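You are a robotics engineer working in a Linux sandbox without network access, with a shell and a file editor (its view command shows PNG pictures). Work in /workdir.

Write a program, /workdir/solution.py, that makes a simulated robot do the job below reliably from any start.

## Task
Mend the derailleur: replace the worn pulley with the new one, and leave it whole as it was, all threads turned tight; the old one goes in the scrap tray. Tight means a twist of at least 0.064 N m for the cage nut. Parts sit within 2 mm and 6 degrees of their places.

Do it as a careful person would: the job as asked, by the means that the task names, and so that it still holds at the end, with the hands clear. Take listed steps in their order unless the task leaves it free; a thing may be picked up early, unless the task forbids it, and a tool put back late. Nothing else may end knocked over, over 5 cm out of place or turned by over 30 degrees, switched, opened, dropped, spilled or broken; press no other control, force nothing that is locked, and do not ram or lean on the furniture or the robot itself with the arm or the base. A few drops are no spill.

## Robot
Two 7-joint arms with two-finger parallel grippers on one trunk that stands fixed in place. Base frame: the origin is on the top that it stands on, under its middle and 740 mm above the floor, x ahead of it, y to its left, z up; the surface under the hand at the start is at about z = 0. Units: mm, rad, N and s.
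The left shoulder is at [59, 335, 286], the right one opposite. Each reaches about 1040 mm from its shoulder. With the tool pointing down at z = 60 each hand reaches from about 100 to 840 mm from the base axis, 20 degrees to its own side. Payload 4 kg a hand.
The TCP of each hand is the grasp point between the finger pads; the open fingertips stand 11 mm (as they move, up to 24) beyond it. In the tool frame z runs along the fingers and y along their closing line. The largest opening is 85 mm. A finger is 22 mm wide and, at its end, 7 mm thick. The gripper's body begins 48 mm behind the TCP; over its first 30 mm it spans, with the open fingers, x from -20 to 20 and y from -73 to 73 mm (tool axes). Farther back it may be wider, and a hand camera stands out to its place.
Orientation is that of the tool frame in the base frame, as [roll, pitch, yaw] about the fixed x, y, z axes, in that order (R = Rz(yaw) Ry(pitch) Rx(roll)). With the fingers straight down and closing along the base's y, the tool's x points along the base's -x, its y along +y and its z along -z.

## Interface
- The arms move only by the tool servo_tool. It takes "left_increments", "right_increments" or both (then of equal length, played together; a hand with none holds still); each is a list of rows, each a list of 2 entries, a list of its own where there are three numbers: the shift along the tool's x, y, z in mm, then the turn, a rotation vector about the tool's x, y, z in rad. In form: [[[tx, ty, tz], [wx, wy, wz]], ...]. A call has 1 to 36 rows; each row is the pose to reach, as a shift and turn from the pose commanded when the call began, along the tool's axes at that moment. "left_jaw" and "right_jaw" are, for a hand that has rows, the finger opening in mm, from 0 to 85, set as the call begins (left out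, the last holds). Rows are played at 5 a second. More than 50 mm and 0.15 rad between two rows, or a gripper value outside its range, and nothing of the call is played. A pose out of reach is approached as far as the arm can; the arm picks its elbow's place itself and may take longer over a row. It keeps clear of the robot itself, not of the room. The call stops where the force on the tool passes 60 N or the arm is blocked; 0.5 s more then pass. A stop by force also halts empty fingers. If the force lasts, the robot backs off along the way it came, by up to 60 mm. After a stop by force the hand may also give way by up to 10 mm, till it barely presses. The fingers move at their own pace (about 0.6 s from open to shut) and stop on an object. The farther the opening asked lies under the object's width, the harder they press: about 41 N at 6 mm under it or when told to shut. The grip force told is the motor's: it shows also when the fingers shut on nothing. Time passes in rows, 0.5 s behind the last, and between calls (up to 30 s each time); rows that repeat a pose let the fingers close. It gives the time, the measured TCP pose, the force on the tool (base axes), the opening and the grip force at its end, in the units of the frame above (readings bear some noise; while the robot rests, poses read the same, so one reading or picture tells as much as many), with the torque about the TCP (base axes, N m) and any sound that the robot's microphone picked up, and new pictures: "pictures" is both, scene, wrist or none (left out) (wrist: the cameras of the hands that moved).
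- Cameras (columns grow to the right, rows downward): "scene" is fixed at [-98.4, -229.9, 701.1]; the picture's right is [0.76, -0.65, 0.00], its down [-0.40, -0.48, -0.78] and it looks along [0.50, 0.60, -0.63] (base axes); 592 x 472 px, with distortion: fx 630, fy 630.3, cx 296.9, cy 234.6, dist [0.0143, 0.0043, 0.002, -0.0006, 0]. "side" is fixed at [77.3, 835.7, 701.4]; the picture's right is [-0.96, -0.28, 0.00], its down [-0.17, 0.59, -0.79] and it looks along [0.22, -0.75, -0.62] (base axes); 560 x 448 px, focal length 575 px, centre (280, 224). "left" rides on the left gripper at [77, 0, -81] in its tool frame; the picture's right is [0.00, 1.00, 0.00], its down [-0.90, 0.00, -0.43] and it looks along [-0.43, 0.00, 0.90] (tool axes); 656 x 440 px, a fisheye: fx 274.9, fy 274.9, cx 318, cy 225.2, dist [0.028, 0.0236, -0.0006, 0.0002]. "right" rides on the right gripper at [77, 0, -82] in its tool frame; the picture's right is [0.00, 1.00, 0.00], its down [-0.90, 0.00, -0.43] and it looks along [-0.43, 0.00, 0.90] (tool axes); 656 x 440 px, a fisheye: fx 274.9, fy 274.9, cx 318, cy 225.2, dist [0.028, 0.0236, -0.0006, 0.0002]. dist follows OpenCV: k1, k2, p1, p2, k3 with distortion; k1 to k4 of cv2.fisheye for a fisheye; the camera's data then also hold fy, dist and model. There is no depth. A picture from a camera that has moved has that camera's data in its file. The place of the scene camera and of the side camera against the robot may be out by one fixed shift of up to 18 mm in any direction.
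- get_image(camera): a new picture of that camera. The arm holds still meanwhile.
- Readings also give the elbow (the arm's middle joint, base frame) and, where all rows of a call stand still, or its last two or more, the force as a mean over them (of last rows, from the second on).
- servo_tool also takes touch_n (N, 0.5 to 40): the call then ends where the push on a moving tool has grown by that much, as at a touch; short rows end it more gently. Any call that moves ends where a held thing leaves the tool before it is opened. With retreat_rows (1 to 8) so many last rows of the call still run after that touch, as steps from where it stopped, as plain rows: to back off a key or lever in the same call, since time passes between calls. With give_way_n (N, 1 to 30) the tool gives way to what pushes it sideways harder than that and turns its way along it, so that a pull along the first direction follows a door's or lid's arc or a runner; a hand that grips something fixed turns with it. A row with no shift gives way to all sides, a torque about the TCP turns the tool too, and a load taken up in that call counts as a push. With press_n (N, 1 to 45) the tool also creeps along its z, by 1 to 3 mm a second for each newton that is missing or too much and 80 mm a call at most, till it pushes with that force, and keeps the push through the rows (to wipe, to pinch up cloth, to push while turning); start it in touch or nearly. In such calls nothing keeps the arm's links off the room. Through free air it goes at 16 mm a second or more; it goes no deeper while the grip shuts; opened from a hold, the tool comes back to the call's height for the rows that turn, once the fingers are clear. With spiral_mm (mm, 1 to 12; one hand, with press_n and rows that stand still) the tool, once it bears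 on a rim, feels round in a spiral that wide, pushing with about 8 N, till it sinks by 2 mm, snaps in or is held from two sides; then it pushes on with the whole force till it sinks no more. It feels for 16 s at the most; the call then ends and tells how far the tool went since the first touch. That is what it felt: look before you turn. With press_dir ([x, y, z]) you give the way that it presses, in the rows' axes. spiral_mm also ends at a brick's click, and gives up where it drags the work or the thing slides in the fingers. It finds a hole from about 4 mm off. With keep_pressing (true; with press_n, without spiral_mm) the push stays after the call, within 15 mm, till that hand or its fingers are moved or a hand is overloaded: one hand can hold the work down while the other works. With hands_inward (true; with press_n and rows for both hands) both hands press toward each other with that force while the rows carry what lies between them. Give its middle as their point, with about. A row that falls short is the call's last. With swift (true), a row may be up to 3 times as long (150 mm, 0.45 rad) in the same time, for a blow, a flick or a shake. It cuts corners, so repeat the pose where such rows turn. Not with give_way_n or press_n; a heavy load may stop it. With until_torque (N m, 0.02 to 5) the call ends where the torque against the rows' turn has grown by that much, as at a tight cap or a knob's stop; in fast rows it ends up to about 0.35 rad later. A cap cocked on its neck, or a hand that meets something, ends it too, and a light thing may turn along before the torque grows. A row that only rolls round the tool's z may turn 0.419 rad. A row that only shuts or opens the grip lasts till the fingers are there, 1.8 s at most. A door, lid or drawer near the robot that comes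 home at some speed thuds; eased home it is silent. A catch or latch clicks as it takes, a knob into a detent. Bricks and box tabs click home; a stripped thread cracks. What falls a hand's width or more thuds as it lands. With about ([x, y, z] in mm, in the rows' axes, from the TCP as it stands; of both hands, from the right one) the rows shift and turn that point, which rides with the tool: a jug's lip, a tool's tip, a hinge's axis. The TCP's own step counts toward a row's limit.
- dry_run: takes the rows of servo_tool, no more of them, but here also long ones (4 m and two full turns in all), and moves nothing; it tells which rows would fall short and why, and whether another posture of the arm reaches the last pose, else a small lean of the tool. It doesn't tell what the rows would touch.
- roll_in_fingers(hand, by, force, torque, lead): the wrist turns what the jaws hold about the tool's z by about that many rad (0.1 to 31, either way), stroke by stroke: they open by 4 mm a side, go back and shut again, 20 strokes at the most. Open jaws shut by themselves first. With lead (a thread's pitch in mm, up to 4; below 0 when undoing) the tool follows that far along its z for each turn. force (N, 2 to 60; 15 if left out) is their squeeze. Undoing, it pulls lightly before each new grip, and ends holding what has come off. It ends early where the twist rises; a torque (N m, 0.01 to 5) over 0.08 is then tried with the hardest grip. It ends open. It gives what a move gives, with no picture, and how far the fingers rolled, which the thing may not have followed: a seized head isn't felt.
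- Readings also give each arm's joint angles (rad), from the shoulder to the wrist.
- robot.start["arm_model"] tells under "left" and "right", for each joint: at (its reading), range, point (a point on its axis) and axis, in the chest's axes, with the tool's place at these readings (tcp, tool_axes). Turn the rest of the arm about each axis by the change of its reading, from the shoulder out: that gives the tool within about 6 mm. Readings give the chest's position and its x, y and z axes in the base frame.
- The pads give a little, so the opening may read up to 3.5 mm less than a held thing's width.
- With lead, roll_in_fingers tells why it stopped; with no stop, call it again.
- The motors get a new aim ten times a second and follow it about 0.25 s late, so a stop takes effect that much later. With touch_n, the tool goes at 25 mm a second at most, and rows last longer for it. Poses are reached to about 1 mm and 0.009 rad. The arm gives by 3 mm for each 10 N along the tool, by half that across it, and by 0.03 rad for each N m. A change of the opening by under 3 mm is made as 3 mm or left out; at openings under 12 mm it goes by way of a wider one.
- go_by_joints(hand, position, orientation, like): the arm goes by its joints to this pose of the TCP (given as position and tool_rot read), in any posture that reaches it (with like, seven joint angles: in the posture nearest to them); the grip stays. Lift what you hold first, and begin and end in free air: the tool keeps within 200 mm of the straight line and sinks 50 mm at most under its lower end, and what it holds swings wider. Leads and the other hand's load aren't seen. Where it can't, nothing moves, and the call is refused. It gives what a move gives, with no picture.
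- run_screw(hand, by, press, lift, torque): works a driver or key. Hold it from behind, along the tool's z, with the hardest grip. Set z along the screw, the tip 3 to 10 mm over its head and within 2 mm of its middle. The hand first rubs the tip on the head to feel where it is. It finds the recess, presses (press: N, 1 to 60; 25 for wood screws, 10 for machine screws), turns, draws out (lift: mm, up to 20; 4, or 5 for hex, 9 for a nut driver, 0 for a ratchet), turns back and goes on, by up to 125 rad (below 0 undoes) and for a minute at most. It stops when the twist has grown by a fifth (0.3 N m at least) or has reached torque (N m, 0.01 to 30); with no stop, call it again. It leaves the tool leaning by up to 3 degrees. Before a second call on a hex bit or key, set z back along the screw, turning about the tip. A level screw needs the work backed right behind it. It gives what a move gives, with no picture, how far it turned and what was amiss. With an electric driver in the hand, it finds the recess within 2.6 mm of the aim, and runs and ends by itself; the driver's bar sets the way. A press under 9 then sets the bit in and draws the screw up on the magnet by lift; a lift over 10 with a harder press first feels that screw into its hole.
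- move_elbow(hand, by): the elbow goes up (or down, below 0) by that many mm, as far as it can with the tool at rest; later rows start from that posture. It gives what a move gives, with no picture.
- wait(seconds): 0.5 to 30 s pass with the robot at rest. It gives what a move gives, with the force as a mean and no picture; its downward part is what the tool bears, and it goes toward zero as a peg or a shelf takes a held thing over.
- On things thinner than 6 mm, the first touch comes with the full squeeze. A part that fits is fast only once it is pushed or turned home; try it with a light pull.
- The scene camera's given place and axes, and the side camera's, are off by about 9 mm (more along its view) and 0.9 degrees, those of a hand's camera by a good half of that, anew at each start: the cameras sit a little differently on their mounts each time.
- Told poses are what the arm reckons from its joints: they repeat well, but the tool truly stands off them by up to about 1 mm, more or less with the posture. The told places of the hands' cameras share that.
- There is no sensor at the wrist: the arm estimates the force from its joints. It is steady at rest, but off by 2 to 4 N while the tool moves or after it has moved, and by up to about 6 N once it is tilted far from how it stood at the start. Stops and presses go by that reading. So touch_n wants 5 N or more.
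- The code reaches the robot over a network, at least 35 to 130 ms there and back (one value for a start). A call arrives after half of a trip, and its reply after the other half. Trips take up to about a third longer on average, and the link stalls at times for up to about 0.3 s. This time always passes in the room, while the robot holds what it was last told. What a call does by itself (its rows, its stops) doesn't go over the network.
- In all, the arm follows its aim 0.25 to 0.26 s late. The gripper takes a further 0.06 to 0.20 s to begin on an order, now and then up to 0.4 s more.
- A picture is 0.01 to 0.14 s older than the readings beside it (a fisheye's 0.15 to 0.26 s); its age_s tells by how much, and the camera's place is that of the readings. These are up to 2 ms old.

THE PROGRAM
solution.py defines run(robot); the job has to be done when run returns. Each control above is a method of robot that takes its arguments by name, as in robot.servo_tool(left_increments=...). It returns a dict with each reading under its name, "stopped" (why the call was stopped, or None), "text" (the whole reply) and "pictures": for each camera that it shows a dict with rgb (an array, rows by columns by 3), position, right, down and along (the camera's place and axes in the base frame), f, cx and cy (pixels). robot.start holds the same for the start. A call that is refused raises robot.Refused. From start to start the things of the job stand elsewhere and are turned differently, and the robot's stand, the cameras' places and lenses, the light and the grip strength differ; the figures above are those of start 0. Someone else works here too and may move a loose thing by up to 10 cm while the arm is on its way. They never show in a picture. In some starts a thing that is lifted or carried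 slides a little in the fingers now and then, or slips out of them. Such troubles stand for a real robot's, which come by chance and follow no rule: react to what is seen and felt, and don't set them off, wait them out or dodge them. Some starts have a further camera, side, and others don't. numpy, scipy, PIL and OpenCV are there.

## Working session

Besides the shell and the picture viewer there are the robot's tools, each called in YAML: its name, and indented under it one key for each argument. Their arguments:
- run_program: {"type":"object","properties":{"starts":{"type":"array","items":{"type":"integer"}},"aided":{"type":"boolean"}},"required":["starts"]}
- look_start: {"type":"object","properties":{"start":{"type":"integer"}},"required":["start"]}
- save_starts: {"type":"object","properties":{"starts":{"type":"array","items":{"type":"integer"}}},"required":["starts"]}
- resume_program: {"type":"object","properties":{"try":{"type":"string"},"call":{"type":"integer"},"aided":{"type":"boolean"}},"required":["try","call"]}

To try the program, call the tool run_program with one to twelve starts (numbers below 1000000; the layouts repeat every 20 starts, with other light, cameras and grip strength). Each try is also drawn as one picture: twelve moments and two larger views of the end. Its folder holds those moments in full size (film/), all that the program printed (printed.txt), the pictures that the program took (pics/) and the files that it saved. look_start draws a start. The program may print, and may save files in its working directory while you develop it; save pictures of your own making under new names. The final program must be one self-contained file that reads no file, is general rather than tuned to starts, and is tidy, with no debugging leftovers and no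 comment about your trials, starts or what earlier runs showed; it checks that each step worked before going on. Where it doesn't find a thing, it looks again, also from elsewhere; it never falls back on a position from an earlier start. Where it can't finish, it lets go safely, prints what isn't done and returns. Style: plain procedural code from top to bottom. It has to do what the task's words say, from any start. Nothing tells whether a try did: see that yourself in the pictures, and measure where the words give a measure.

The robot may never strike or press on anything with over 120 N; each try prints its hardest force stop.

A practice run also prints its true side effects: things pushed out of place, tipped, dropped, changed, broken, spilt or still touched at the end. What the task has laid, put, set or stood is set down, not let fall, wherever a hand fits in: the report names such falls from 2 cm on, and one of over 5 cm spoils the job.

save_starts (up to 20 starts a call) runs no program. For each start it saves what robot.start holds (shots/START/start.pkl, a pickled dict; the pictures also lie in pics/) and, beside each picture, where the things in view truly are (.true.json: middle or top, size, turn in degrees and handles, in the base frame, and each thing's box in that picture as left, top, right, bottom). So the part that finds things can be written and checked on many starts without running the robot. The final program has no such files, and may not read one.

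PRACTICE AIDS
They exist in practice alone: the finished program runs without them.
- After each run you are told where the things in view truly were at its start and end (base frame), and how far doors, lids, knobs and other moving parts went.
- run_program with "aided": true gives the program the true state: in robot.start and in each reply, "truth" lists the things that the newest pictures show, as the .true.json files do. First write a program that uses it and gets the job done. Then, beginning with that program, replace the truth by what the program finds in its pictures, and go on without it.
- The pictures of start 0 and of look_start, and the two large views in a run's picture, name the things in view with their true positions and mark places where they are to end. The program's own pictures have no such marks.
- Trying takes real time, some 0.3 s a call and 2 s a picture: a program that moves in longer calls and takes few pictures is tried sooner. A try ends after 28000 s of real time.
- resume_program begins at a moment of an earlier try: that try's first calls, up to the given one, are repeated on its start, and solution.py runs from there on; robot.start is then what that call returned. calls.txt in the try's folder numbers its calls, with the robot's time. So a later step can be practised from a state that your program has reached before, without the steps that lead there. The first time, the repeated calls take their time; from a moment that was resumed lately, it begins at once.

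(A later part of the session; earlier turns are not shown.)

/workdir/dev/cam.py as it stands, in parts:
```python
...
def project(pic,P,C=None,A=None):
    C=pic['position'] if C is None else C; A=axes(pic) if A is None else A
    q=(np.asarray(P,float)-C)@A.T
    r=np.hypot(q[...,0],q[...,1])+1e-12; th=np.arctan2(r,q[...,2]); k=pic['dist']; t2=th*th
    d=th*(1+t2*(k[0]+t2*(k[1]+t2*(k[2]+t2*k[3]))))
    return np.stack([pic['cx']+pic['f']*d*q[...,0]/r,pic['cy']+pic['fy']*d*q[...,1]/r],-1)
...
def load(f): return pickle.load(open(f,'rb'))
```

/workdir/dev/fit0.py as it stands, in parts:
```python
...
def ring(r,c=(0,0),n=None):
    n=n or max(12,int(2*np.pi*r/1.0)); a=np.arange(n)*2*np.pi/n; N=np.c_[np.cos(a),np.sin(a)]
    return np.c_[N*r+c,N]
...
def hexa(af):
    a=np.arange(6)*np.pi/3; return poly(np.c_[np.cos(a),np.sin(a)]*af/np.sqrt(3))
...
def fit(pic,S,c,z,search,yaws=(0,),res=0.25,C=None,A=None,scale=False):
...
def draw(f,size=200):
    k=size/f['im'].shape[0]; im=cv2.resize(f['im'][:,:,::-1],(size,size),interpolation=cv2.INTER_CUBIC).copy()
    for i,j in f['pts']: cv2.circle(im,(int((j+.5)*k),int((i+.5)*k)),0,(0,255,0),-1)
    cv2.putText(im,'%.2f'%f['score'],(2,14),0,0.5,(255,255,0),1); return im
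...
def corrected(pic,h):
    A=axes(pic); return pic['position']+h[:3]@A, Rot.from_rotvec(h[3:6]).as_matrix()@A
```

View /workdir/dev/o1.png

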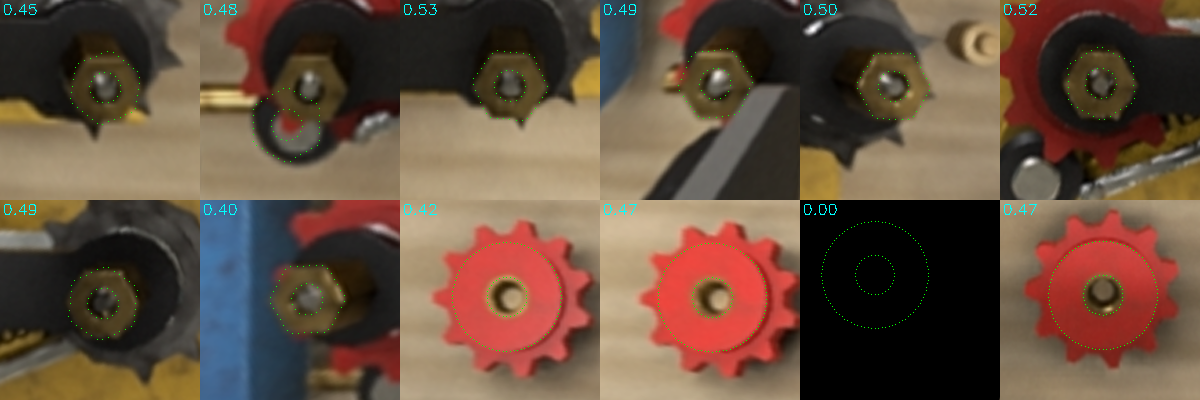

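View /workdir/dev/o2.png

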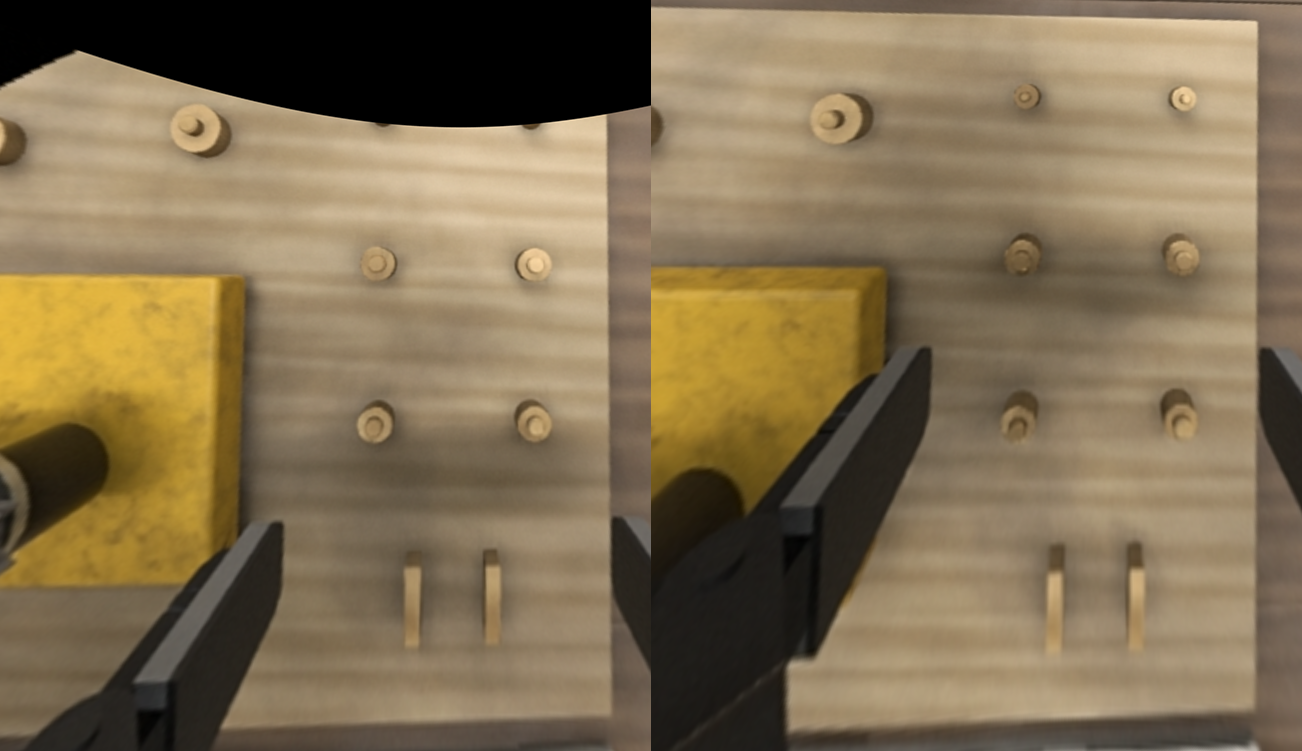

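```bash
cd /workdir; cat > dev/lib1.py <<'E'
import numpy as np, cv2, pickle, json, time
from scipy.spatial.transform import Rotation as Rot

def down(yaw=0.0, pitch=0.0):
    return Rot.from_euler('z', yaw).as_matrix() @ Rot.from_euler('y', pitch).as_matrix() @ np.diag([-1., 1, -1])

class Arm:
    def __init__(s, robot, hand='left'):
        s.robot=robot; s.hand=hand; s.last=robot.start; s.cmd=s.pose(); s.t0=time.time()
    def pose(s):
        return np.array(s.last[s.hand+'_position'], float), Rot.from_euler('xyz', s.last[s.hand+'_tool_rot']).as_matrix()
    def w(s): return s.last[s.hand+'_gripper_width']
    def err(s):
        p,R=s.pose(); return (p-s.cmd[0]).round(1).tolist(), (Rot.from_matrix(R@s.cmd[1].T).as_rotvec()*1000).round().tolist()
    def servo(s, rows, jaw=None, **k):
        a={s.hand+'_increments':rows}
        if jaw is not None: a[s.hand+'_jaw']=float(jaw)
        s.last=s.robot.servo_tool(**a,**k)
        p,R=s.cmd
        s.cmd=(p+R@rows[-1][0],R@Rot.from_rotvec(rows[-1][1]).as_matrix())
        if s.last['stopped'] or 'press_n' in k: s.cmd=s.pose()
        return s.last
    def move(s,p,R,jaw=None,step=30.,hold=0,**k):
        while True:
            p0,R0=s.cmd
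            d=R0.T@(np.array(p,float)-p0); w=Rot.from_matrix(R0.T@R).as_rotvec()
            n=int(max(1,np.ceil(np.linalg.norm(d)/step),np.ceil(np.linalg.norm(w)/0.14)))
            rows=[[list(d*(i/n)),list(w*(i/n))] for i in range(1,n+1)]
            rows+=[rows[-1]]*hold
            if len(rows)<=36: return s.servo(rows,jaw,**k)
            if s.servo(rows[:30],jaw,**k)['stopped']: return s.last
    def grip(s,jaw,n=5): return s.servo([[[0,0,0],[0,0,0]]]*n,jaw)
    def wait(s,t=0.5): s.last=s.robot.wait(seconds=t)
    def sync(s,p,R):
        s.last=s.robot.go_by_joints(hand=s.hand,position=[float(v) for v in p],orientation=[float(v) for v in Rot.from_matrix(R).as_euler('xyz')],like=s.last[s.hand+'_joint angles']); s.cmd=(np.array(p,float),R)
    def roll(s,**k):
        s.last=s.robot.roll_in_fingers(hand=s.hand,**k); s.cmd=s.pose(); s.show('roll'); s.say()
    def snap(s,name,cam=None,still=True):
        for i in range(6 if still else 0):
            p,R=s.pose(); s.wait(); q,Q=s.pose()
            if np.linalg.norm(p-q)<0.15 and np.abs(R-Q).max()<0.0015: break
        r=s.robot.get_image(camera=cam or s.hand)
        pic=r['pictures'][cam or s.hand]
        pickle.dump(dict(pic=pic,last={k:v for k,v in s.last.items() if k!='pictures'},r={k:v for k,v in r.items() if k!='pictures'}),open(name+'.pkl','wb'))
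        return r
    def show(s,tag=''):
        r=s.last;h=s.hand
        print(tag,'t',r['time_s'],'rt %.0f'%(time.time()-s.t0),'p',r[h+'_position'],'err',*s.err(),'F',r[h+'_force'],'Tz',r[h+'_torque'][2],'w',r[h+'_gripper_width'],r[h+'_grasp_force'],(r['stopped'] or '')[:150])
    def say(s,r=None):
        r=r or s.last
        print('   TEXT:',' | '.join(l for l in r['text'].split('\n') if not l.startswith(('right_','chest','left_','time_s','truth'))))
    def truth(s,name='t',keys=('nut','plate','shield','pulley','stand','tray')):
        r=s.snap(name)
        T=[t for t in r.get('truth',[]) if any(k in t['name'] for k in keys) and 'end plate' not in t['name'] and 'block' not in t['name']]
        print('   TRUTH:',[(t['name'],t.get('centre',t.get('top')),t['yaw'],t.get('tilt')) for t in T]); return T
E
cat dev/lib1.py > solution.py; cat >> solution.py <<'E'

def run(robot):
    A=Arm(robot); Y=-np.pi/2
    A.move([315,300,220],down(Y)); A.show('a'); print(A.last['left_joint angles'])
    A.sync([315,300,220],down(Y)); A.show('sync'); A.say(); print(A.last['left_joint angles'])
    def look(n,x,y,z,yaw):
        R=down(yaw); A.move(np.array([x,y,z])-R@[77,0,-81],R); A.show(n); A.snap(n); A.show(n)
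    look('v0',315,300,230,Y)
    look('v1',315,300,230,Y-np.pi/2)
    look('v2',315,300,230,Y-np.pi)
    look('v3',260,240,230,Y-np.pi*0.75)
    look('v4',260,240,230,Y-np.pi*0.25)
    look('v5',205,180,230,Y)
    look('v6',205,180,140,Y)
    look('v7',205,200,230,Y)
    look('v8',220,450,230,Y)
    look('v9',220,500,140,Y)
    look('va',300,500,140,Y)
    look('vb',380,500,140,Y)
    look('vc',315,400,250,Y)
    A.move([315,332,170],down(Y),jaw=24)
    for k in range(3):
        A.move([315,332,140],down(Y),step=15); A.show('hover')
        for z in (138,136,134,132):
            A.move([315,332,z],down(Y),step=1); A.show('  dn')
        A.move([315+30*(k-1),300,170],down(Y))
E
```

```text
(no output)
```

run_program:
  starts: [0]

```text
start 0: the program ran to its end; ended at 83 s after 78 calls; force stops 0; side effects: none; picture: runs/005_start0/film.png
truly, at the start (base frame, mm): dust shield middle [315.0, 332.0, 88.0], turned -90.0 degrees; pulley middle [205.0, 180.0, 21.0], turned -90.0 degrees; dust shield middle [315.0, 268.0, 88.0], turned -90.0 degrees; pulley middle [315.0, 268.0, 82.0], turned -90.0 degrees; outer cage plate middle [315.0, 300.0, 92.0], turned -90.0 degrees; cage nut middle [315.0, 332.0, 98.0], turned -90.0 degrees; cage nut middle [315.0, 268.0, 98.0], turned -90.0 degrees; worn pulley middle [315.0, 332.0, 82.0], turned -90.0 degrees; scrap tray top [325.0, 142.0, 13.0], turned -90.0 degrees; pedal cage frame middle [385.0, -5.0, 65.0], turned -90.0 degrees; tread block middle [390.0, -102.0, 53.0], turned -90.0 degrees; tread block middle [310.0, -102.0, 53.0], turned -90.0 degrees; outer end plate middle [315.0, -5.0, 20.0], turned -90.0 degrees; derailleur leaflet middle [560.0, 312.0, 133.0], turned -90.0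 degrees; chrome barrel middle [245.0, -102.0, 52.0], turned -90.0 degrees; black dust cap middle [248.0, -5.0, 22.0], turned -90.0 degrees
truly, at the end (base frame, mm): dust shield middle [315.0, 332.0, 88.0], turned -90.0 degrees; pulley middle [205.0, 180.0, 21.0], turned -90.0 degrees; dust shield middle [315.0, 268.0, 88.0], turned -90.0 degrees; pulley middle [315.0, 268.0, 82.0], turned -90.0 degrees; outer cage plate middle [315.0, 300.0, 92.0], turned -90.0 degrees; cage nut middle [315.0, 332.0, 98.0], turned -90.0 degrees; cage nut middle [315.0, 268.0, 98.0], turned -90.0 degrees; worn pulley middle [315.0, 332.0, 82.0], turned -90.0 degrees; scrap tray top [325.0, 142.0, 13.0], turned -90.0 degrees; derailleur stand middle [315.0, 296.0, 56.0], turned -90.0 degrees; derailleur board middle [300.0, 300.0, 11.0], turned -90.0 degrees; derailleur leaflet middle [560.0, 312.0, 133.0], turned -90.0 degrees; scrap tray middle [325.0, 142.0, 22.0], turned -90.0 degrees; pedal cage frame middle [385.0, -5.0, 65.0], turned -90.0 degrees; tread block middle [390.0, -102.0, 53.0], turned -90.0 degrees; tread block middle [310.0, -102.0, 53.0], turned -90.0 degrees
0.9, 1.0, -0.6] Tz 0.09 w 85.2 0.0 
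va t 54.8 rt 36 p [330.0, 423.1, 59.1] err [30.0, 0.1, 0.1] [0.0, 6.0, -112.0] F [-0.8, 1.1, -0.5] Tz 0.15 w 85.2 0.0 
vb t 56.0 rt 37 p [409.5, 414.3, 58.6] err [29.5, -8.7, -0.4] [-1.0, 11.0, -113.0] F [-1.0, 0.5, 0.1] Tz 0.06 w 85.2 0.0 
vb t 60.2 rt 40 p [409.3, 414.2, 58.5] err [29.3, -8.8, -0.5] [0.0, 5.0, -112.0] F [-0.9, 0.4, 0.4] Tz 0.03 w 85.2 0.1 
vc t 62.0 rt 41 p [332.8, 322.0, 169.0] err [17.8, -1.0, 0.0] [2.0, 3.0, -112.0] F [-0.1, 0.3, -0.6] Tz 0.06 w 85.2 0.1 
vc t 64.0 rt 43 p [333.3, 322.4, 168.7] err [18.3, -0.6, -0.3] [2.0, 3.0, -112.0] F [-0.2, 0.1, -0.4] Tz 0.03 w 85.2 0.2 
hover t 66.3 rt 44 p [334.8, 330.8, 139.3] err [19.8, -1.2, -0.7] [2.0, 4.0, -113.0] F [-0.7, 0.8, -0.6] Tz 0.07 w 23.6 0.1 
  dn t 67.2 rt 45 p [335.1, 331.0, 138.0] err [20.1, -1.0, 0.0] [2.0, 3.0, -113.0] F [-1.0, 1.2, -0.6] Tz 0.1 w 23.6 0.1 
  dn t 68.2 rt 45 p [334.7, 330.8, 135.6] err [19.7, -1.2, -0.4] [2.0, 3.0, -113.0] F [-0.5, 1.3, -0.8] Tz 0.14 w 23.6 0.0 
  dn t 69.1 rt 46 p [334.9, 330.9, 133.9] err [19.9, -1.1, -0.1] [2.0, 3.0, -113.0] F [-0.7, 1.4, -0.5] Tz 0.14 w 23.6 0.1 
  dn t 70.0 rt 46 p [334.9, 331.2, 131.7] err [19.9, -0.8, -0.3] [2.0, 3.0, -113.0] F [-0.6, 1.2, -0.6] Tz 0.11 w 23.6 0.1 
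hover t 72.4 rt 48 p [334.8, 331.0, 139.1] err [19.8, -1.0, -0.9] [-2.0, 6.0, -113.0] F [-1.0, 0.8, -0.6] Tz 0.16 w 23.6 0.0 
  dn t 73.4 rt 48 p [334.8, 331.4, 138.4] err [19.8, -0.6, 0.4] [2.0, 3.0, -114.0] F [-1.2, 0.9, -0.1] Tz 0.11 w 23.6 0.1 
  dn t 74.3 rt 48 p [334.9, 331.6, 135.8] err [19.9, -0.4, -0.2] [2.0, 3.0, -114.0] F [-1.1, 0.9, -0.3] Tz 0.18 w 23.6 0.2 
  dn t 75.2 rt 49 p [334.5, 331.4, 133.9] err [19.5, -0.6, -0.1] [2.0, 3.0, -114.0] F [-1.1, 1.6, -0.1] Tz 0.21 w 23.6 0.1 
  dn t 76.2 rt 49 p [334.5, 331.8, 131.8] err [19.5, -0.2, -0.2] [2.0, 3.0, -114.0] F [-1.2, 1.5, 0.1] Tz 0.05 w 23.6 0.1 
hover t 78.4 rt 51 p [334.7, 331.2, 139.1] err [19.7, -0.8, -0.9] [-2.0, 6.0, -114.0] F [-0.4, -0.2, -0.6] Tz -0.01 w 23.6 0.0 
  dn t 79.4 rt 51 p [334.9, 330.9, 137.9] err [19.9, -1.1, -0.1] [2.0, 3.0, -113.0] F [-0.3, 0.1, -0.3] Tz 0.06 w 23.6 0.0 
  dn t 80.3 rt 52 p [334.7, 331.0, 135.7] err [19.7, -1.0, -0.3] [2.0, 3.0, -113.0] F [-0.5, 0.1, -0.3] Tz 0.12 w 23.6 0.2 
  dn t 81.2 rt 52 p [334.8, 331.2, 133.7] err [19.8, -0.8, -0.3] [2.0, 3.0, -113.0] F [-0.3, 0.0, 0.2] Tz 0.18 w 23.6 0.0 
  dn t 82.2 rt 53 p [335.2, 331.3, 132.0] err [20.2, -0.7, 0.0] [2.0, 3.0, -113.0] F [-0.2, 0.2, -0.1] Tz 0.1 w 23.6 0.0
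```

```bash
cd /workdir; head -24 runs/005_start0/printed.txt | cut -c1-200
```

```text
a t 3.0 rt 1 p [314.7, 299.4, 219.5] err [-0.3, -0.6, -0.5] [-1.0, -4.0, -2.0] F [-0.6, 0.9, -0.8] Tz 0.02 w 85.2 0.2 
[0.168, -0.01, 0.056, 2.182, -0.002, 0.967, -1.681]
sync t 3.7 rt 2 p [314.9, 299.6, 219.5] err [-0.1, -0.4, -0.5] [-1.0, -4.0, -2.0] F [-0.4, 0.8, -0.7] Tz 0.0 w 85.2 0.1 
   TEXT: 
[0.168, -0.01, 0.056, 2.182, 0.0, 0.967, -1.681]
v0 t 5.2 rt 3 p [315.0, 222.6, 148.8] err [0.0, -0.4, -0.2] [2.0, 0.0, -2.0] F [-0.1, 1.6, 0.1] Tz 0.13 w 85.2 0.0 
v0 t 7.3 rt 5 p [315.0, 223.0, 148.9] err [0.0, 0.0, -0.1] [0.0, 0.0, -1.0] F [-0.2, 1.7, 0.1] Tz 0.13 w 85.2 0.0 
v1 t 10.3 rt 6 p [237.9, 300.0, 149.0] err [-0.1, 0.0, 0.0] [-2.0, 2.0, 0.0] F [-0.7, 0.4, -0.8] Tz 0.1 w 85.2 0.0 
v1 t 12.4 rt 8 p [237.8, 299.9, 149.1] err [-0.2, -0.1, 0.1] [-2.0, 2.0, 2.0] F [-0.8, 0.5, -0.5] Tz 0.0 w 85.2 0.0 
v2 t 15.4 rt 9 p [315.7, 377.2, 149.1] err [0.7, 0.2, 0.1] [-3.0, 2.0, -6.0] F [0.3, 0.9, -0.4] Tz 0.03 w 85.2 0.1 
v2 t 17.4 rt 11 p [315.1, 376.9, 148.8] err [0.1, -0.1, -0.2] [-4.0, 2.0, -3.0] F [-0.4, 0.8, -0.6] Tz 0.06 w 85.2 0.1 
v3 t 19.7 rt 12 p [221.9, 306.3, 149.4] err [16.3, 11.9, 0.4] [0.0, 3.0, -116.0] F [-0.9, 0.2, 0.6] Tz 0.04 w 85.2 0.2 
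v3 t 20.8 rt 14 p [221.9, 306.2, 149.3] err [16.3, 11.8, 0.3] [0.0, 3.0, -116.0] F [-1.0, 0.1, 0.6] Tz 0.05 w 85.2 0.0 
v4 t 24.0 rt 15 p [209.3, 197.9, 149.2] err [3.7, 12.3, 0.2] [3.0, -0.0, -115.0] F [-0.9, 1.0, -0.5] Tz 0.02 w 85.2 0.1 
v4 t 27.1 rt 18 p [209.1, 197.8, 149.2] err [3.5, 12.2, 0.2] [3.0, -0.0, -117.0] F [-0.9, 0.9, -0.5] Tz 0.02 w 85.2 0.1 
v5 t 29.0 rt 18 p [199.4, 115.8, 149.0] err [-5.6, 12.8, 0.0] [6.0, 3.0, -110.0] F [-1.4, 0.5, -0.9] Tz 0.05 w 85.2 0.0 
v5 t 31.0 rt 20 p [199.3, 116.2, 149.0] err [-5.7, 13.2, 0.0] [4.0, 4.0, -113.0] F [-1.2, 0.5, -0.9] Tz 0.06 w 85.2 0.2 
v6 t 32.2 rt 21 p [198.6, 116.7, 58.6] err [-6.4, 13.7, -0.4] [4.0, 7.0, -113.0] F [-0.8, 1.1, 0.0] Tz 0.03 w 85.2 0.0 
v6 t 36.4 rt 24 p [198.9, 116.5, 58.8] err [-6.1, 13.5, -0.2] [4.0, 3.0, -114.0] F [-1.1, 1.1, 0.1] Tz 0.03 w 85.2 0.1 
v7 t 37.8 rt 25 p [201.5, 135.8, 149.6] err [-3.5, 12.8, 0.6] [0.0, 4.0, -114.0] F [0.8, 1.0, -0.5] Tz -0.06 w 85.2 0.0 
v7 t 39.9 rt 26 p [201.6, 135.9, 149.1] err [-3.4, 12.9, 0.1] [4.0, 4.0, -113.0] F [0.7, 1.2, -0.6] Tz -0.01 w 85.2 0.0 
v8 t 42.4 rt 28 p [244.8, 383.0, 149.5] err [24.8, 10.0, 0.5] [-2.0, 5.0, -112.0] F [-0.8, 0.3, -0.1] Tz 0.07 w 85.2 0.1 
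v8 t 44.5 rt 29 p [244.9, 382.7, 149.5] err [24.9, 9.7, 0.5] [1.0, 6.0, -114.0] F [-0.9, 0.3, -0.1] Tz 0.07 w 85.2 0.1 
v9 t 48.5 rt 31 p [251.8, 433.0, 59.6] err [31.8, 10.0, 0.6] [-2.0, 8.0, -121.0] F [-0.6, 1.0, -0.2] Tz 0.05 w 85.2 0.0 
```

```bash
cd /workdir/dev; python3 - <<'E'
from fit0 import *
R='../runs/005_start0/'
names=['v'+c for c in '0123456789abc']
D={n:load(R+n+'.pkl') for n in names}
nut=np.vstack([hexa(12),ring(2.8)]); pul=np.vstack([ring(15.3),ring(5.5)])
pts={'A':(315,332,102.6),'B':(315,268,102.6),'P':(205,180,25)}
def visible(pic,P,m=25):
    uv=project(pic,np.array(P,float)); return m<uv[1]<255 and np.hypot(*(uv-[318,225]))<270
h=np.zeros(6)
for it,search in enumerate((6,2)):
    obs=[];ims=[]
    for n in names:
        pic=D[n]['pic']; C,A=corrected(pic,h)
        for k,P in pts.items():
            if not visible(pic,P): continue
            f=fit(pic,pul if k=='P' else nut,P,P[2],search,C=C,A=A); obs.append((n,k,project(pic,f['p'],C,A))); ims.append(draw(f,160))
    K=list(pts); P0=np.array([pts[k] for k in K],float)
    def res(x):
        Q=P0+x[6:].reshape(-1,3)
        return np.concatenate([project(D[n]['pic'],Q[K.index(k)],*corrected(D[n]['pic'],x))-uv for n,k,uv in obs]+[x[:3]/30,x[3:6]*10,x[6:]*np.tile([.01,.01,1],len(K))])
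    s=least_squares(res,np.zeros(6+3*len(K)),loss='cauchy',f_scale=0.5); h=s.x[:6]
    print(s.x.round(3)); print([(n,k,tuple(r)) for (n,k,_),r in zip(obs,res(s.x)[:2*len(obs)].reshape(-1,2).round(1).tolist())])
np.save('h0.npy',h)
while len(ims)%10: ims.append(ims[0]*0)
cv2.imwrite('o1.png',np.vstack([np.hstack(ims[i:i+10]) for i in range(0,len(ims),10)]))
E
```

```text
[-2.359  1.704 -1.815 -0.003 -0.005  0.005 -1.048  0.165 -0.135 -0.923
  0.181 -0.028 -0.708  0.551  1.444]
[('v0', 'A', (-0.1, 0.1)), ('v0', 'B', (-0.1, 0.2)), ('v0', 'P', (-0.1, -0.1)), ('v1', 'A', (-0.0, -0.5)), ('v1', 'B', (-0.1, -0.5)), ('v1', 'P', (0.1, -0.1)), ('v2', 'A', (0.4, -0.0)), ('v2', 'B', (0.4, 0.2)), ('v3', 'A', (-0.1, 0.2)), ('v3', 'B', (-0.1, -0.2)), ('v3', 'P', (-0.1, 0.6)), ('v4', 'P', (0.1, -0.2)), ('v5', 'P', (0.1, 0.0)), ('v6', 'P', (-0.2, 0.1)), ('v7', 'P', (0.1, 0.1)), ('vc', 'A', (0.1, -0.0))]
[-2.535  1.664 -1.796 -0.003 -0.006  0.005 -1.144  0.151 -0.143 -1.02
  0.227 -0.049 -0.542  0.358  1.176]
[('v0', 'A', (0.1, 0.2)), ('v0', 'B', (-0.1, 0.2)), ('v0', 'P', (0.0, -0.0)), ('v1', 'A', (-0.2, -0.3)), ('v1', 'B', (-0.0, -0.4)), ('v1', 'P', (0.1, -0.3)), ('v2', 'A', (0.6, -0.1)), ('v2', 'B', (0.4, 0.2)), ('v3', 'A', (-0.1, 0.1)), ('v3', 'B', (-0.1, -0.2)), ('v3', 'P', (-0.1, 0.4)), ('v4', 'P', (0.3, -0.2)), ('v5', 'P', (0.2, -0.0)), ('v6', 'P', (-0.3, 0.0)), ('v7', 'P', (-0.1, 0.1)), ('vc', 'A', (-0.1, 0.0))]
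```

View /workdir/dev/o1.png

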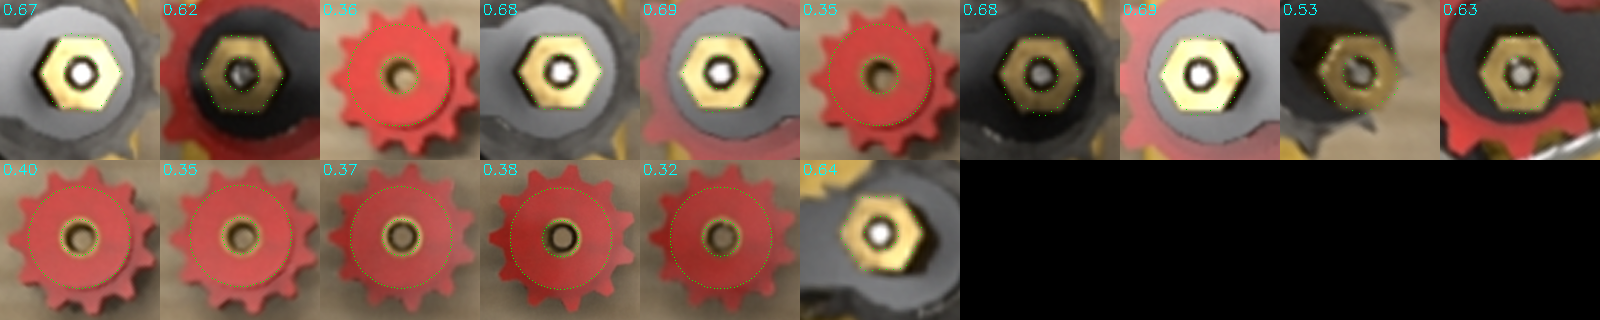

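```bash
cd /workdir; cat >> dev/lib1.py <<'E'
    def resync(s):
        p,R=s.pose()
        if np.linalg.norm(p-s.cmd[0])>2.5: print('RESYNC',s.err()); s.say(); s.cmd=(p,R)
    def touch(s,depth,n=6,step=1.0):
        p,R=s.cmd; s.move(p-[0,0,depth],R,step=step,touch_n=n); s.show('touch'); return bool(s.last['stopped'])
def tip(w): return 23.4-57.2+np.sqrt(57.5**2-(w/2-5.5)**2)
Y=-np.pi/2
SA=np.array([313.9,332.15]); SB=np.array([314.0,268.2])
def at(xy,z): return np.array([xy[0],xy[1],z],float)
def fly(A,xy,z,R,jaw=None,top=175):
    p,Q=A.cmd
    if p[2]<top-1: A.move(at(p,top),Q,step=20)
    A.move(at(xy,top),R,jaw=jaw); A.resync(); A.sync(at(xy,top),R)
    if z<top: A.move(at(xy,z),R,step=20); A.resync()
def look(A,n,xy,z,yaw=Y,back=50):
    R=down(yaw); fly(A,np.array(xy)-back*R[:2,0],z,R); A.truth(n,())
E
cat dev/lib1.py > solution.py; cat >> solution.py <<'E'

def run(robot):
    A=Arm(robot); R=down(Y)
    A.move([315,300,220],R)
    for rows in ([[[-120,-110,178],[0,0,0]]],[[[-20,-110,178],[0,0,0]]],[[[-20,-110,178],[0,0.3,0]]]):
        r=robot.dry_run(left_increments=rows); print({k:v for k,v in r.items()})
    for name,S,park in (('A',SA,(287,452)),('B',SB,(287,392))):
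        fly(A,S,130,R,jaw=24); A.move(at(S,95.1+tip(12)),R,step=3); A.show('at')
        A.roll(by=-31,lead=-0.8,force=20); A.truth('n1'+name,('nut',))
        if A.w()>15:
            z=A.pose()[0][2]; A.move(at(S,z),R); A.show('recentre')
            A.roll(by=-31,lead=-0.8,force=20)
        p,Q=A.cmd; A.move(p+[0,0,12],Q,step=2); A.show('lift'); A.truth('n2'+name,('nut',))
        fly(A,park,9+tip(12)+10,R); A.truth('n3'+name,('nut',))
        A.touch(14); A.grip(24); A.show('open'); A.truth('n4'+name,('nut',))
    M=(SA+SB)/2
    look(A,'p0',M,150)
    fly(A,M,130,R,jaw=26); A.move(at(M,87.5+tip(16)),R,step=3); A.show('at'); A.grip(0); A.show('grip'); A.truth('p1',('plate',))
    A.move(at(M,130),R,step=1.5); A.show('lift'); A.truth('p2',('plate','shield'))
    fly(A,(392,451),17+tip(16)+6,R); A.truth('p3',('plate',))
    A.touch(14); A.grip(26); A.show('open'); A.truth('p4',('plate',))
    look(A,'p5',(392,451),60); look(A,'p6',(287,420),60); look(A,'s0',SA,140); look(A,'s1',SB,140,back=77)
    fly(A,SA,118,R,jaw=30); A.touch(14); A.truth('s2',('shield',))
E
```

```text
(no output)
```

run_program:
  starts: [0]
  aided: true

```text
start 0: the program ran to its end; ended at 436 s after 121 calls; force stops 2, the hardest at 90 N; side effects: dr body was pushed out of place; picture: runs/006_start0/film.png
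truly, at the start (base frame, mm): dust shield middle [315.0, 332.0, 88.0], turned -90.0 degrees; pulley middle [205.0, 180.0, 21.0], turned -90.0 degrees; dust shield middle [315.0, 268.0, 88.0], turned -90.0 degrees; pulley middle [315.0, 268.0, 82.0], turned -90.0 degrees; outer cage plate middle [315.0, 300.0, 92.0], turned -90.0 degrees; cage nut middle [315.0, 332.0, 98.0], turned -90.0 degrees; cage nut middle [315.0, 268.0, 98.0], turned -90.0 degrees; worn pulley middle [315.0, 332.0, 82.0], turned -90.0 degrees; scrap tray top [325.0, 142.0, 13.0], turned -90.0 degrees; pedal cage frame middle [385.0, -5.0, 65.0], turned -90.0 degrees; tread block middle [390.0, -102.0, 53.0], turned -90.0 degrees; tread block middle [310.0, -102.0, 53.0], turned -90.0 degrees; outer end plate middle [315.0, -5.0, 20.0], turned -90.0 degrees; derailleur leaflet middle [560.0, 312.0, 133.0], turned -90.0 degrees; chrome barrel middle [245.0, -102.0, 52.0], turned -90.0 degrees; black dust cap middle [248.0, -5.0, 22.0], turned -90.0 degrees
truly, at the end (base frame, mm): dust shield middle [394.0, 483.0, 95.0], turned -94.0 degrees; pulley middle [205.0, 180.0, 21.0], turned -90.0 degrees; dust shield middle [394.0, 420.0, 95.0], turned -90.0 degrees; pulley middle [394.0, 419.0, 89.0], turned -89.0 degrees; outer cage plate middle [394.0, 451.0, 99.0], turned -90.0 degrees; cage nut middle [394.0, 483.0, 109.0], turned 170.0 degrees; cage nut middle [394.0, 419.0, 109.0], turned -153.0 degrees; worn pulley middle [394.0, 483.0, 89.0], turned -95.0 degrees; scrap tray top [325.0, 142.0, 13.0], turned -90.0 degrees; derailleur board middle [300.0, 300.0, 11.0], turned -90.0 degrees; derailleur stand middle [394.0, 447.0, 63.0], turned -90.0 degrees; scrap tray middle [325.0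, 142.0, 22.0], turned -90.0 degrees; derailleur leaflet middle [560.0, 312.0, 133.0], turned -90.0 degrees; pedal cage frame middle [385.0, -5.0, 65.0], turned -90.0 degrees; tread block middle [390.0, -102.0, 53.0], turned -90.0 degrees; tread block middle [310.0, -102.0, 53.0], turned -90.0 degrees
 [0.1, -0.2, 0.3] [-5.0, -3.0, -2.0] F [0.1, -0.1, 0.3] Tz -0.02 w 19.2 0.0 
roll t 339.5 rt 796 p [314.5, 267.9, 122.0] err [0.0, 0.0, 0.0] [0.0, 0.0, 0.0] F [-1.1, 1.0, -0.4] Tz 0.03 w 21.6 0.1 
   TEXT: fingers rolled: -15.184 | strokes: 6
lift t 341.3 rt 797 p [314.5, 267.8, 134.1] err [0.0, -0.1, 0.1] [0.0, -0.0, -2.0] F [-1.1, 0.6, -0.4] Tz -0.06 w 21.6 0.0 
   TRUTH: [('cage nut', [315.0, 332.0, 102.0], 170.0, 0), ('cage nut', [315.0, 268.0, 102.0], -153.0, 0)]
   TRUTH: [('cage nut', [315.0, 332.0, 102.0], 170.0, 0), ('cage nut', [315.0, 268.0, 102.0], -153.0, 0)]
touch t 357.7 rt 809 p [287.4, 392.0, 33.0] err [0.0, 0.0, 0.0] [0.0, 0.0, 0.0] F [-1.1, 1.5, 0.9] Tz 0.12 w 21.6 0.2 stopped in row 13 (left hand): the force on the tool changed by as much as was asked; the commanded pose now lies on the row's line, as far along as t
open t 359.2 rt 812 p [287.4, 392.0, 32.9] err [0.0, 0.0, -0.1] [0.0, 0.0, 0.0] F [-1.2, 1.6, 0.5] Tz 0.1 w 24.8 0.0 
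   TRUTH: [('cage nut', [315.0, 332.0, 102.0], 170.0, 0), ('cage nut', [315.0, 268.0, 102.0], -153.0, 0)]
   TRUTH: []
at t 373.8 rt 820 p [313.9, 299.6, 111.3] err [-0.1, -0.6, 0.2] [-2.0, -2.0, -4.0] F [-0.6, 1.3, 0.8] Tz 0.05 w 24.8 0.1 
grip t 375.5 rt 826 p [313.9, 299.6, 111.4] err [-0.1, -0.6, 0.3] [-0.0, -4.0, -3.0] F [-0.4, 1.3, 1.1] Tz 0.05 w 15.9 40.7 
   TRUTH: [('outer cage plate', [315.0, 300.0, 92.0], -90.0, 0)]
lift t 379.9 rt 843 p [313.4, 300.0, 130.5] err [-0.6, -0.2, 0.5] [-2.0, 0.0, -6.0] F [-0.8, 1.2, -23.8] Tz 0.01 w 15.9 41.2 
   TRUTH: [('dust shield', [315.0, 332.0, 103.0], -90.0, 1), ('dust shield', [315.0, 268.0, 103.0], -90.0, 1), ('outer cage plate', [314.0, 300.0, 111.0], -90.0, 1)]
   TRUTH: [('outer cage plate', [397.0, 451.0, 103.0], -90.0, 2)]
touch t 392.1 rt 903 p [395.3, 450.9, 110.6] err [0.0, 0.0, 0.0] [0.0, 0.0, 0.0] F [-1.2, 0.1, -20.2] Tz 0.12 w 15.6 40.8 stopped in row 4 (left hand): the force on the tool changed by as much as was asked; the commanded pose now lies on the row's line, as far along as th
open t 394.6 rt 910 p [395.6, 452.1, 109.6] err [0.3, 1.2, -1.0] [-0.0, -4.0, -0.0] F [-1.0, 0.7, -1.2] Tz 0.1 w 26.4 0.0 
   TRUTH: [('outer cage plate', [394.0, 450.0, 99.0], -90.0, 0)]
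   TRUTH: []
   TRUTH: []
   TRUTH: []
   TRUTH: []
touch t 432.8 rt 951 p [313.8, 331.9, 104.1] err [-0.1, -0.2, 0.1] [-0.0, 2.0, 2.0] F [-0.2, 1.3, 0.4] Tz 0.07 w 30.0 0.0 
   TRUTH: [('dust shield', [394.0, 483.0, 95.0], -94.0, 0), ('dust shield', [394.0, 420.0, 95.0], -90.0, 0)]
```

```bash
cd /workdir; head -26 runs/006_start0/printed.txt | cut -c1-420; grep -n roll runs/006_start0/calls.txt
```

```text
{'stopped': None, 'text': 'left hand would fall short: row 1 (row 1: joint 4 at its end (1 is at the shoulder); short by 66.0 mm and 0.0 rad; no clear posture reaches the last pose from here; it does with the tool turned by [0.0, 0.262, 0.0] rad about the base axes)', 'left hand would fall short': 'row 1 (row 1: joint 4 at its end (1 is at the shoulder); short by 66.0 mm and 0.0 rad; no clear posture reaches the last
{'stopped': None, 'text': 'left hand would fall short: row 1 (row 1: joint 4 at its end (1 is at the shoulder); short by 89.0 mm and 0.0 rad; no clear posture reaches the last pose from here; it does with the tool turned by [0.0, 0.262, 0.0] rad about the base axes)', 'left hand would fall short': 'row 1 (row 1: joint 4 at its end (1 is at the shoulder); short by 89.0 mm and 0.0 rad; no clear posture reaches the last
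{'stopped': None, 'text': 'left hand would fall short: row 1 (row 1: joint 4 at its end (1 is at the shoulder); short by 70.0 mm and 0.087 rad; no clear posture reaches the last pose from here; it does with the tool turned by [0.0, 0.244, 0.07] rad about the base axes)', 'left hand would fall short': 'row 1 (row 1: joint 4 at its end (1 is at the shoulder); short by 70.0 mm and 0.087 rad; no clear posture reaches the
at t 7.8 rt 5 p [313.4, 332.3, 118.6] err [-0.5, 0.2, -0.2] [-2.0, 4.0, 0.0] F [-0.4, 1.0, 0.1] Tz 0.12 w 23.6 0.1 
roll t 81.0 rt 227 p [314.1, 332.3, 120.1] err [0.0, 0.0, 0.0] [0.0, 0.0, 0.0] F [-0.9, 0.5, -0.4] Tz 0.02 w 19.2 0.1 
   TEXT: fingers rolled: -15.01 | strokes: 6
   TRUTH: [('cage nut', [315.0, 332.0, 100.0], 50.0, 0), ('cage nut', [315.0, 268.0, 98.0], -90.0, 0)]
recentre t 86.3 rt 230 p [314.4, 331.9, 119.9] err [0.5, -0.2, -0.2] [2.0, 2.0, -2.0] F [-1.3, 1.3, 0.1] Tz 0.07 w 19.2 0.1 
roll t 160.1 rt 433 p [313.9, 331.9, 121.9] err [0.0, 0.0, 0.0] [0.0, 0.0, 0.0] F [-0.7, 1.3, -0.5] Tz 0.12 w 21.2 0.0 
   TEXT: fingers rolled: -15.01 | strokes: 6
lift t 162.1 rt 434 p [314.4, 332.0, 133.8] err [0.5, 0.1, -0.1] [0.0, 0.0, 0.0] F [-0.4, 0.6, 0.5] Tz 0.01 w 21.2 0.0 
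   TRUTH: [('cage nut', [315.0, 332.0, 102.0], 170.0, 0), ('cage nut', [315.0, 268.0, 98.0], -90.0, 0)]
   TRUTH: [('cage nut', [315.0, 332.0, 102.0], 170.0, 0), ('cage nut', [315.0, 268.0, 98.0], -90.0, 0)]
touch t 177.7 rt 446 p [287.2, 451.7, 32.8] err [0.0, 0.0, 0.0] [0.0, 0.0, 0.0] F [-0.6, 0.9, 0.6] Tz 0.0 w 21.2 0.0 stopped in row 12 (left hand): the force on the tool changed by as much as was asked; the commanded pose now lies on the row's line, as far along as t
open t 179.2 rt 448 p [287.2, 451.7, 32.8] err [0.0, 0.0, 0.0] [0.0, 0.0, 0.0] F [-0.5, 0.9, 0.2] Tz 0.0 w 24.0 0.0 
   TRUTH: [('cage nut', [315.0, 332.0, 102.0], 170.0, 0), ('cage nut', [315.0, 268.0, 98.0], -90.0, 0)]
at t 187.7 rt 454 p [313.9, 268.3, 118.8] err [-0.1, 0.1, 0.0] [0.0, 2.0, -1.0] F [-0.4, 1.7, -0.4] Tz 0.01 w 24.0 0.0 
roll t 261.2 rt 635 p [314.3, 267.7, 120.6] err [0.0, 0.0, 0.0] [0.0, 0.0, 0.0] F [-1.4, -0.1, -0.4] Tz 0.0 w 19.2 0.1 
   TEXT: fingers rolled: -15.184 | strokes: 6
   TRUTH: [('cage nut', [315.0, 332.0, 102.0], 170.0, 0), ('cage nut', [315.0, 268.0, 100.0], 60.0, 0)]
recentre t 266.7 rt 638 p [314.1, 268.0, 120.9] err [0.1, -0.2, 0.3] [-5.0, -3.0, -2.0] F [0.1, -0.1, 0.3] Tz -0.02 w 19.2 0.0 
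roll t 339.5 rt 796 p [314.5, 267.9, 122.0] err [0.0, 0.0, 0.0] [0.0, 0.0, 0.0] F [-1.1, 1.0, -0.4] Tz 0.03 w 21.6 0.1 
   TEXT: fingers rolled: -15.184 | strokes: 6
lift t 341.3 rt 797 p [314.5, 267.8, 134.1] err [0.0, -0.1, 0.1] [0.0, -0.0, -2.0] F [-1.1, 0.6, -0.4] Tz -0.06 w 21.6 0.0 
   TRUTH: [('cage nut', [315.0, 332.0, 102.0], 170.0, 0), ('cage nut', [315.0, 268.0, 102.0], -153.0, 0)]
   TRUTH: [('cage nut', [315.0, 332.0, 102.0], 170.0, 0), ('cage nut', [315.0, 268.0, 102.0], -153.0, 0)]
9:9 81.0 s roll_in_fingers
13:13 160.1 s roll_in_fingers
34:34 261.2 s roll_in_fingers
38:38 339.5 s roll_in_fingers
```

```bash
cd /workdir; cat >> dev/lib1.py <<'E'
STROKE=4*np.pi/3
def spin(A,by,lead=0.8,**k):
    n=int(np.ceil(abs(by)/0.4189-1e-6))
    return A.servo([[[0,0,lead*by/(2*np.pi)*i/n],[0,0,by*i/n]] for i in range(1,n+1)],**k)
def unscrew(A,S,name):
    R=down(Y-np.pi*2/3)
    fly(A,S,130,R,jaw=22); A.move(at(S,95.1+tip(12)),R,step=3); A.show('at'); print(A.last['left_joint angles'])
    spin(A,2*np.pi/3,0); A.show('wound'); print(A.last['left_joint angles'])
    for k in range(13):
        A.grip(0,1); A.show('  shut')
        spin(A,-STROKE); A.show('  turned %d'%k)
        if k>=8:
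            print(A.last['left_joint angles'])
            p,Q=A.cmd; A.move(p+[0,0,3],Q,step=1,hold=2); A.show('  pull')
            if A.last['left_force'][2]>-5: break
            A.move(p,Q)
        A.grip(20,1); spin(A,STROKE,0); A.show('  back')
    A.truth('n1'+name,('nut',))
    p,Q=A.cmd; A.move(p+[0,0,10],Q,step=2,touch_n=8); A.show('lift'); A.truth('n2'+name,('nut',))
    assert not A.last['stopped']
E
cat dev/lib1.py > solution.py; cat >> solution.py <<'E'

def run(robot):
    A=Arm(robot); R=down(Y)
    A.move([315,300,220],R)
    unscrew(A,SA,'A')
E
```

```text
(no output)
```

run_program:
  starts: [0]
  aided: true

```text
start 0: the program ran to its end; ended at 108 s after 53 calls; force stops 0; side effects: dr nut is still touched; picture: runs/007_start0/film.png
truly, at the start (base frame, mm): dust shield middle [315.0, 332.0, 88.0], turned -90.0 degrees; pulley middle [205.0, 180.0, 21.0], turned -90.0 degrees; dust shield middle [315.0, 268.0, 88.0], turned -90.0 degrees; pulley middle [315.0, 268.0, 82.0], turned -90.0 degrees; outer cage plate middle [315.0, 300.0, 92.0], turned -90.0 degrees; cage nut middle [315.0, 332.0, 98.0], turned -90.0 degrees; cage nut middle [315.0, 268.0, 98.0], turned -90.0 degrees; worn pulley middle [315.0, 332.0, 82.0], turned -90.0 degrees; scrap tray top [325.0, 142.0, 13.0], turned -90.0 degrees; pedal cage frame middle [385.0, -5.0, 65.0], turned -90.0 degrees; tread block middle [390.0, -102.0, 53.0], turned -90.0 degrees; tread block middle [310.0, -102.0, 53.0], turned -90.0 degrees; outer end plate middle [315.0, -5.0, 20.0], turned -90.0 degrees; derailleur leaflet middle [560.0, 312.0, 133.0], turned -90.0 degrees; chrome barrel middle [245.0, -102.0, 52.0], turned -90.0 degrees; black dust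 cap middle [248.0, -5.0, 22.0], turned -90.0 degrees
truly, at the end (base frame, mm): dust shield middle [315.0, 332.0, 88.0], turned -90.0 degrees; pulley middle [205.0, 179.0, 21.0], turned -90.0 degrees; dust shield middle [315.0, 268.0, 88.0], turned -90.0 degrees; pulley middle [315.0, 267.0, 82.0], turned -90.0 degrees; outer cage plate middle [315.0, 300.0, 92.0], turned -90.0 degrees; cage nut middle [314.0, 332.0, 116.0], turned 150.0 degrees; cage nut middle [315.0, 268.0, 98.0], turned -90.0 degrees; worn pulley middle [315.0, 331.0, 82.0], turned -90.0 degrees; scrap tray top [325.0, 142.0, 13.0], turned -90.0 degrees; derailleur stand middle [315.0, 295.0, 56.0], turned -90.0 degrees; derailleur board middle [300.0, 300.0, 11.0], turned -90.0 degrees; scrap tray middle [325.0, 142.0, 22.0], turned -90.0 degrees; derailleur leaflet middle [560.0, 312.0, 133.0], turned -90.0 degrees; pedal cage frame middle [385.0, -5.0, 65.0], turned -90.0 degrees; tread block middle [390.0, -102.0, 53.0], turned -90.0 degrees; tread block middle [310.0, -102.0, 53.0], turned -90.0 degrees
 -5.0] F [-0.7, 1.3, 0.4] Tz -0.01 w 20.0 0.0 
  shut t 58.8 rt 135 p [314.3, 332.5, 121.1] err [0.4, 0.4, -0.4] [1.0, -3.0, 6.0] F [-0.7, 1.8, 0.0] Tz 0.1 w 12.0 40.6 
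  turned 5 t 62.5 rt 151 p [314.0, 331.7, 121.3] err [0.1, -0.4, -0.7] [-0.0, -2.0, -1.0] F [-1.0, 1.7, -0.1] Tz -0.04 w 12.0 40.3 
  back t 67.1 rt 155 p [314.5, 331.4, 121.7] err [0.6, -0.8, -0.3] [-8.0, -2.0, -4.0] F [-1.1, 1.3, -0.2] Tz 0.1 w 20.0 0.1 
  shut t 68.1 rt 158 p [313.9, 332.1, 121.6] err [0.0, -0.0, -0.4] [-0.0, 3.0, -3.0] F [-1.0, 1.3, 0.2] Tz 0.11 w 12.0 40.7 
  turned 6 t 71.6 rt 176 p [313.9, 332.3, 122.2] err [0.0, 0.2, -0.3] [0.0, -4.0, 8.0] F [-0.4, 3.1, 0.2] Tz 0.08 w 12.0 40.6 
  back t 76.5 rt 180 p [314.5, 331.6, 122.0] err [0.6, -0.5, -0.5] [-8.0, 0.0, -5.0] F [-0.6, 1.4, -0.8] Tz 0.07 w 20.0 0.1 
  shut t 77.5 rt 184 p [313.8, 332.1, 122.8] err [-0.1, -0.0, 0.3] [2.0, -1.0, 2.0] F [-1.2, 1.9, 1.4] Tz 0.0 w 12.0 40.8 
  turned 7 t 81.0 rt 202 p [314.1, 332.4, 123.2] err [0.2, 0.2, 0.1] [0.0, -4.0, 7.0] F [-0.4, 1.2, 0.6] Tz -0.02 w 12.0 40.7 
  back t 85.7 rt 205 p [314.5, 331.9, 122.8] err [0.6, -0.2, -0.3] [-5.0, -3.0, 2.0] F [-0.8, 0.8, 0.7] Tz 0.11 w 20.0 0.0 
  shut t 87.0 rt 208 p [314.0, 332.2, 122.9] err [0.1, 0.1, -0.2] [0.0, 3.0, -0.0] F [-0.4, 0.6, 0.5] Tz -0.04 w 12.0 40.7 
  turned 8 t 90.7 rt 224 p [314.1, 332.4, 123.5] err [0.2, 0.2, -0.1] [2.0, -2.0, 0.0] F [-0.9, 1.8, 0.1] Tz 0.12 w 12.0 40.6 
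[0.684, 0.246, 0.836, 2.393, -0.323, 0.602, -1.166]
  pull t 92.2 rt 229 p [314.1, 332.4, 123.5] err [0.2, 0.2, -3.1] [2.0, -4.0, -2.0] F [0.9, 2.0, -10.9] Tz 0.12 w 12.0 40.4 
  back t 97.4 rt 234 p [314.4, 332.5, 123.9] err [0.5, 0.4, 0.3] [-3.0, -2.0, -5.0] F [-1.2, 1.2, -0.3] Tz 0.1 w 20.0 0.2 
  shut t 98.4 rt 236 p [314.3, 332.6, 123.7] err [0.4, 0.5, 0.1] [-3.0, -2.0, -3.0] F [-0.6, 1.7, -0.1] Tz 0.1 w 12.0 40.9 
  turned 9 t 101.9 rt 251 p [313.7, 331.9, 123.8] err [-0.2, -0.2, -0.3] [-1.0, -2.0, 3.0] F [-0.3, 2.9, -0.2] Tz 0.02 w 12.0 40.6 
[0.681, 0.244, 0.833, 2.393, -0.325, 0.604, -1.168]
  pull t 103.5 rt 257 p [313.6, 331.8, 127.0] err [-0.3, -0.3, -0.1] [-2.0, -2.0, -2.0] F [0.0, 2.4, -0.6] Tz -0.02 w 12.0 40.3 
   TRUTH: [('cage nut', [314.0, 332.0, 106.0], 150.0, 1), ('cage nut', [315.0, 268.0, 98.0], -90.0, 0)]
lift t 106.1 rt 263 p [313.6, 332.1, 136.6] err [-0.3, -0.0, -0.5] [-2.0, -4.0, -2.0] F [0.0, 2.2, -0.5] Tz -0.04 w 12.0 40.4 
   TRUTH: [('cage nut', [314.0, 332.0, 116.0], 150.0, 1), ('cage nut', [315.0, 268.0, 98.0], -90.0, 0)]
```

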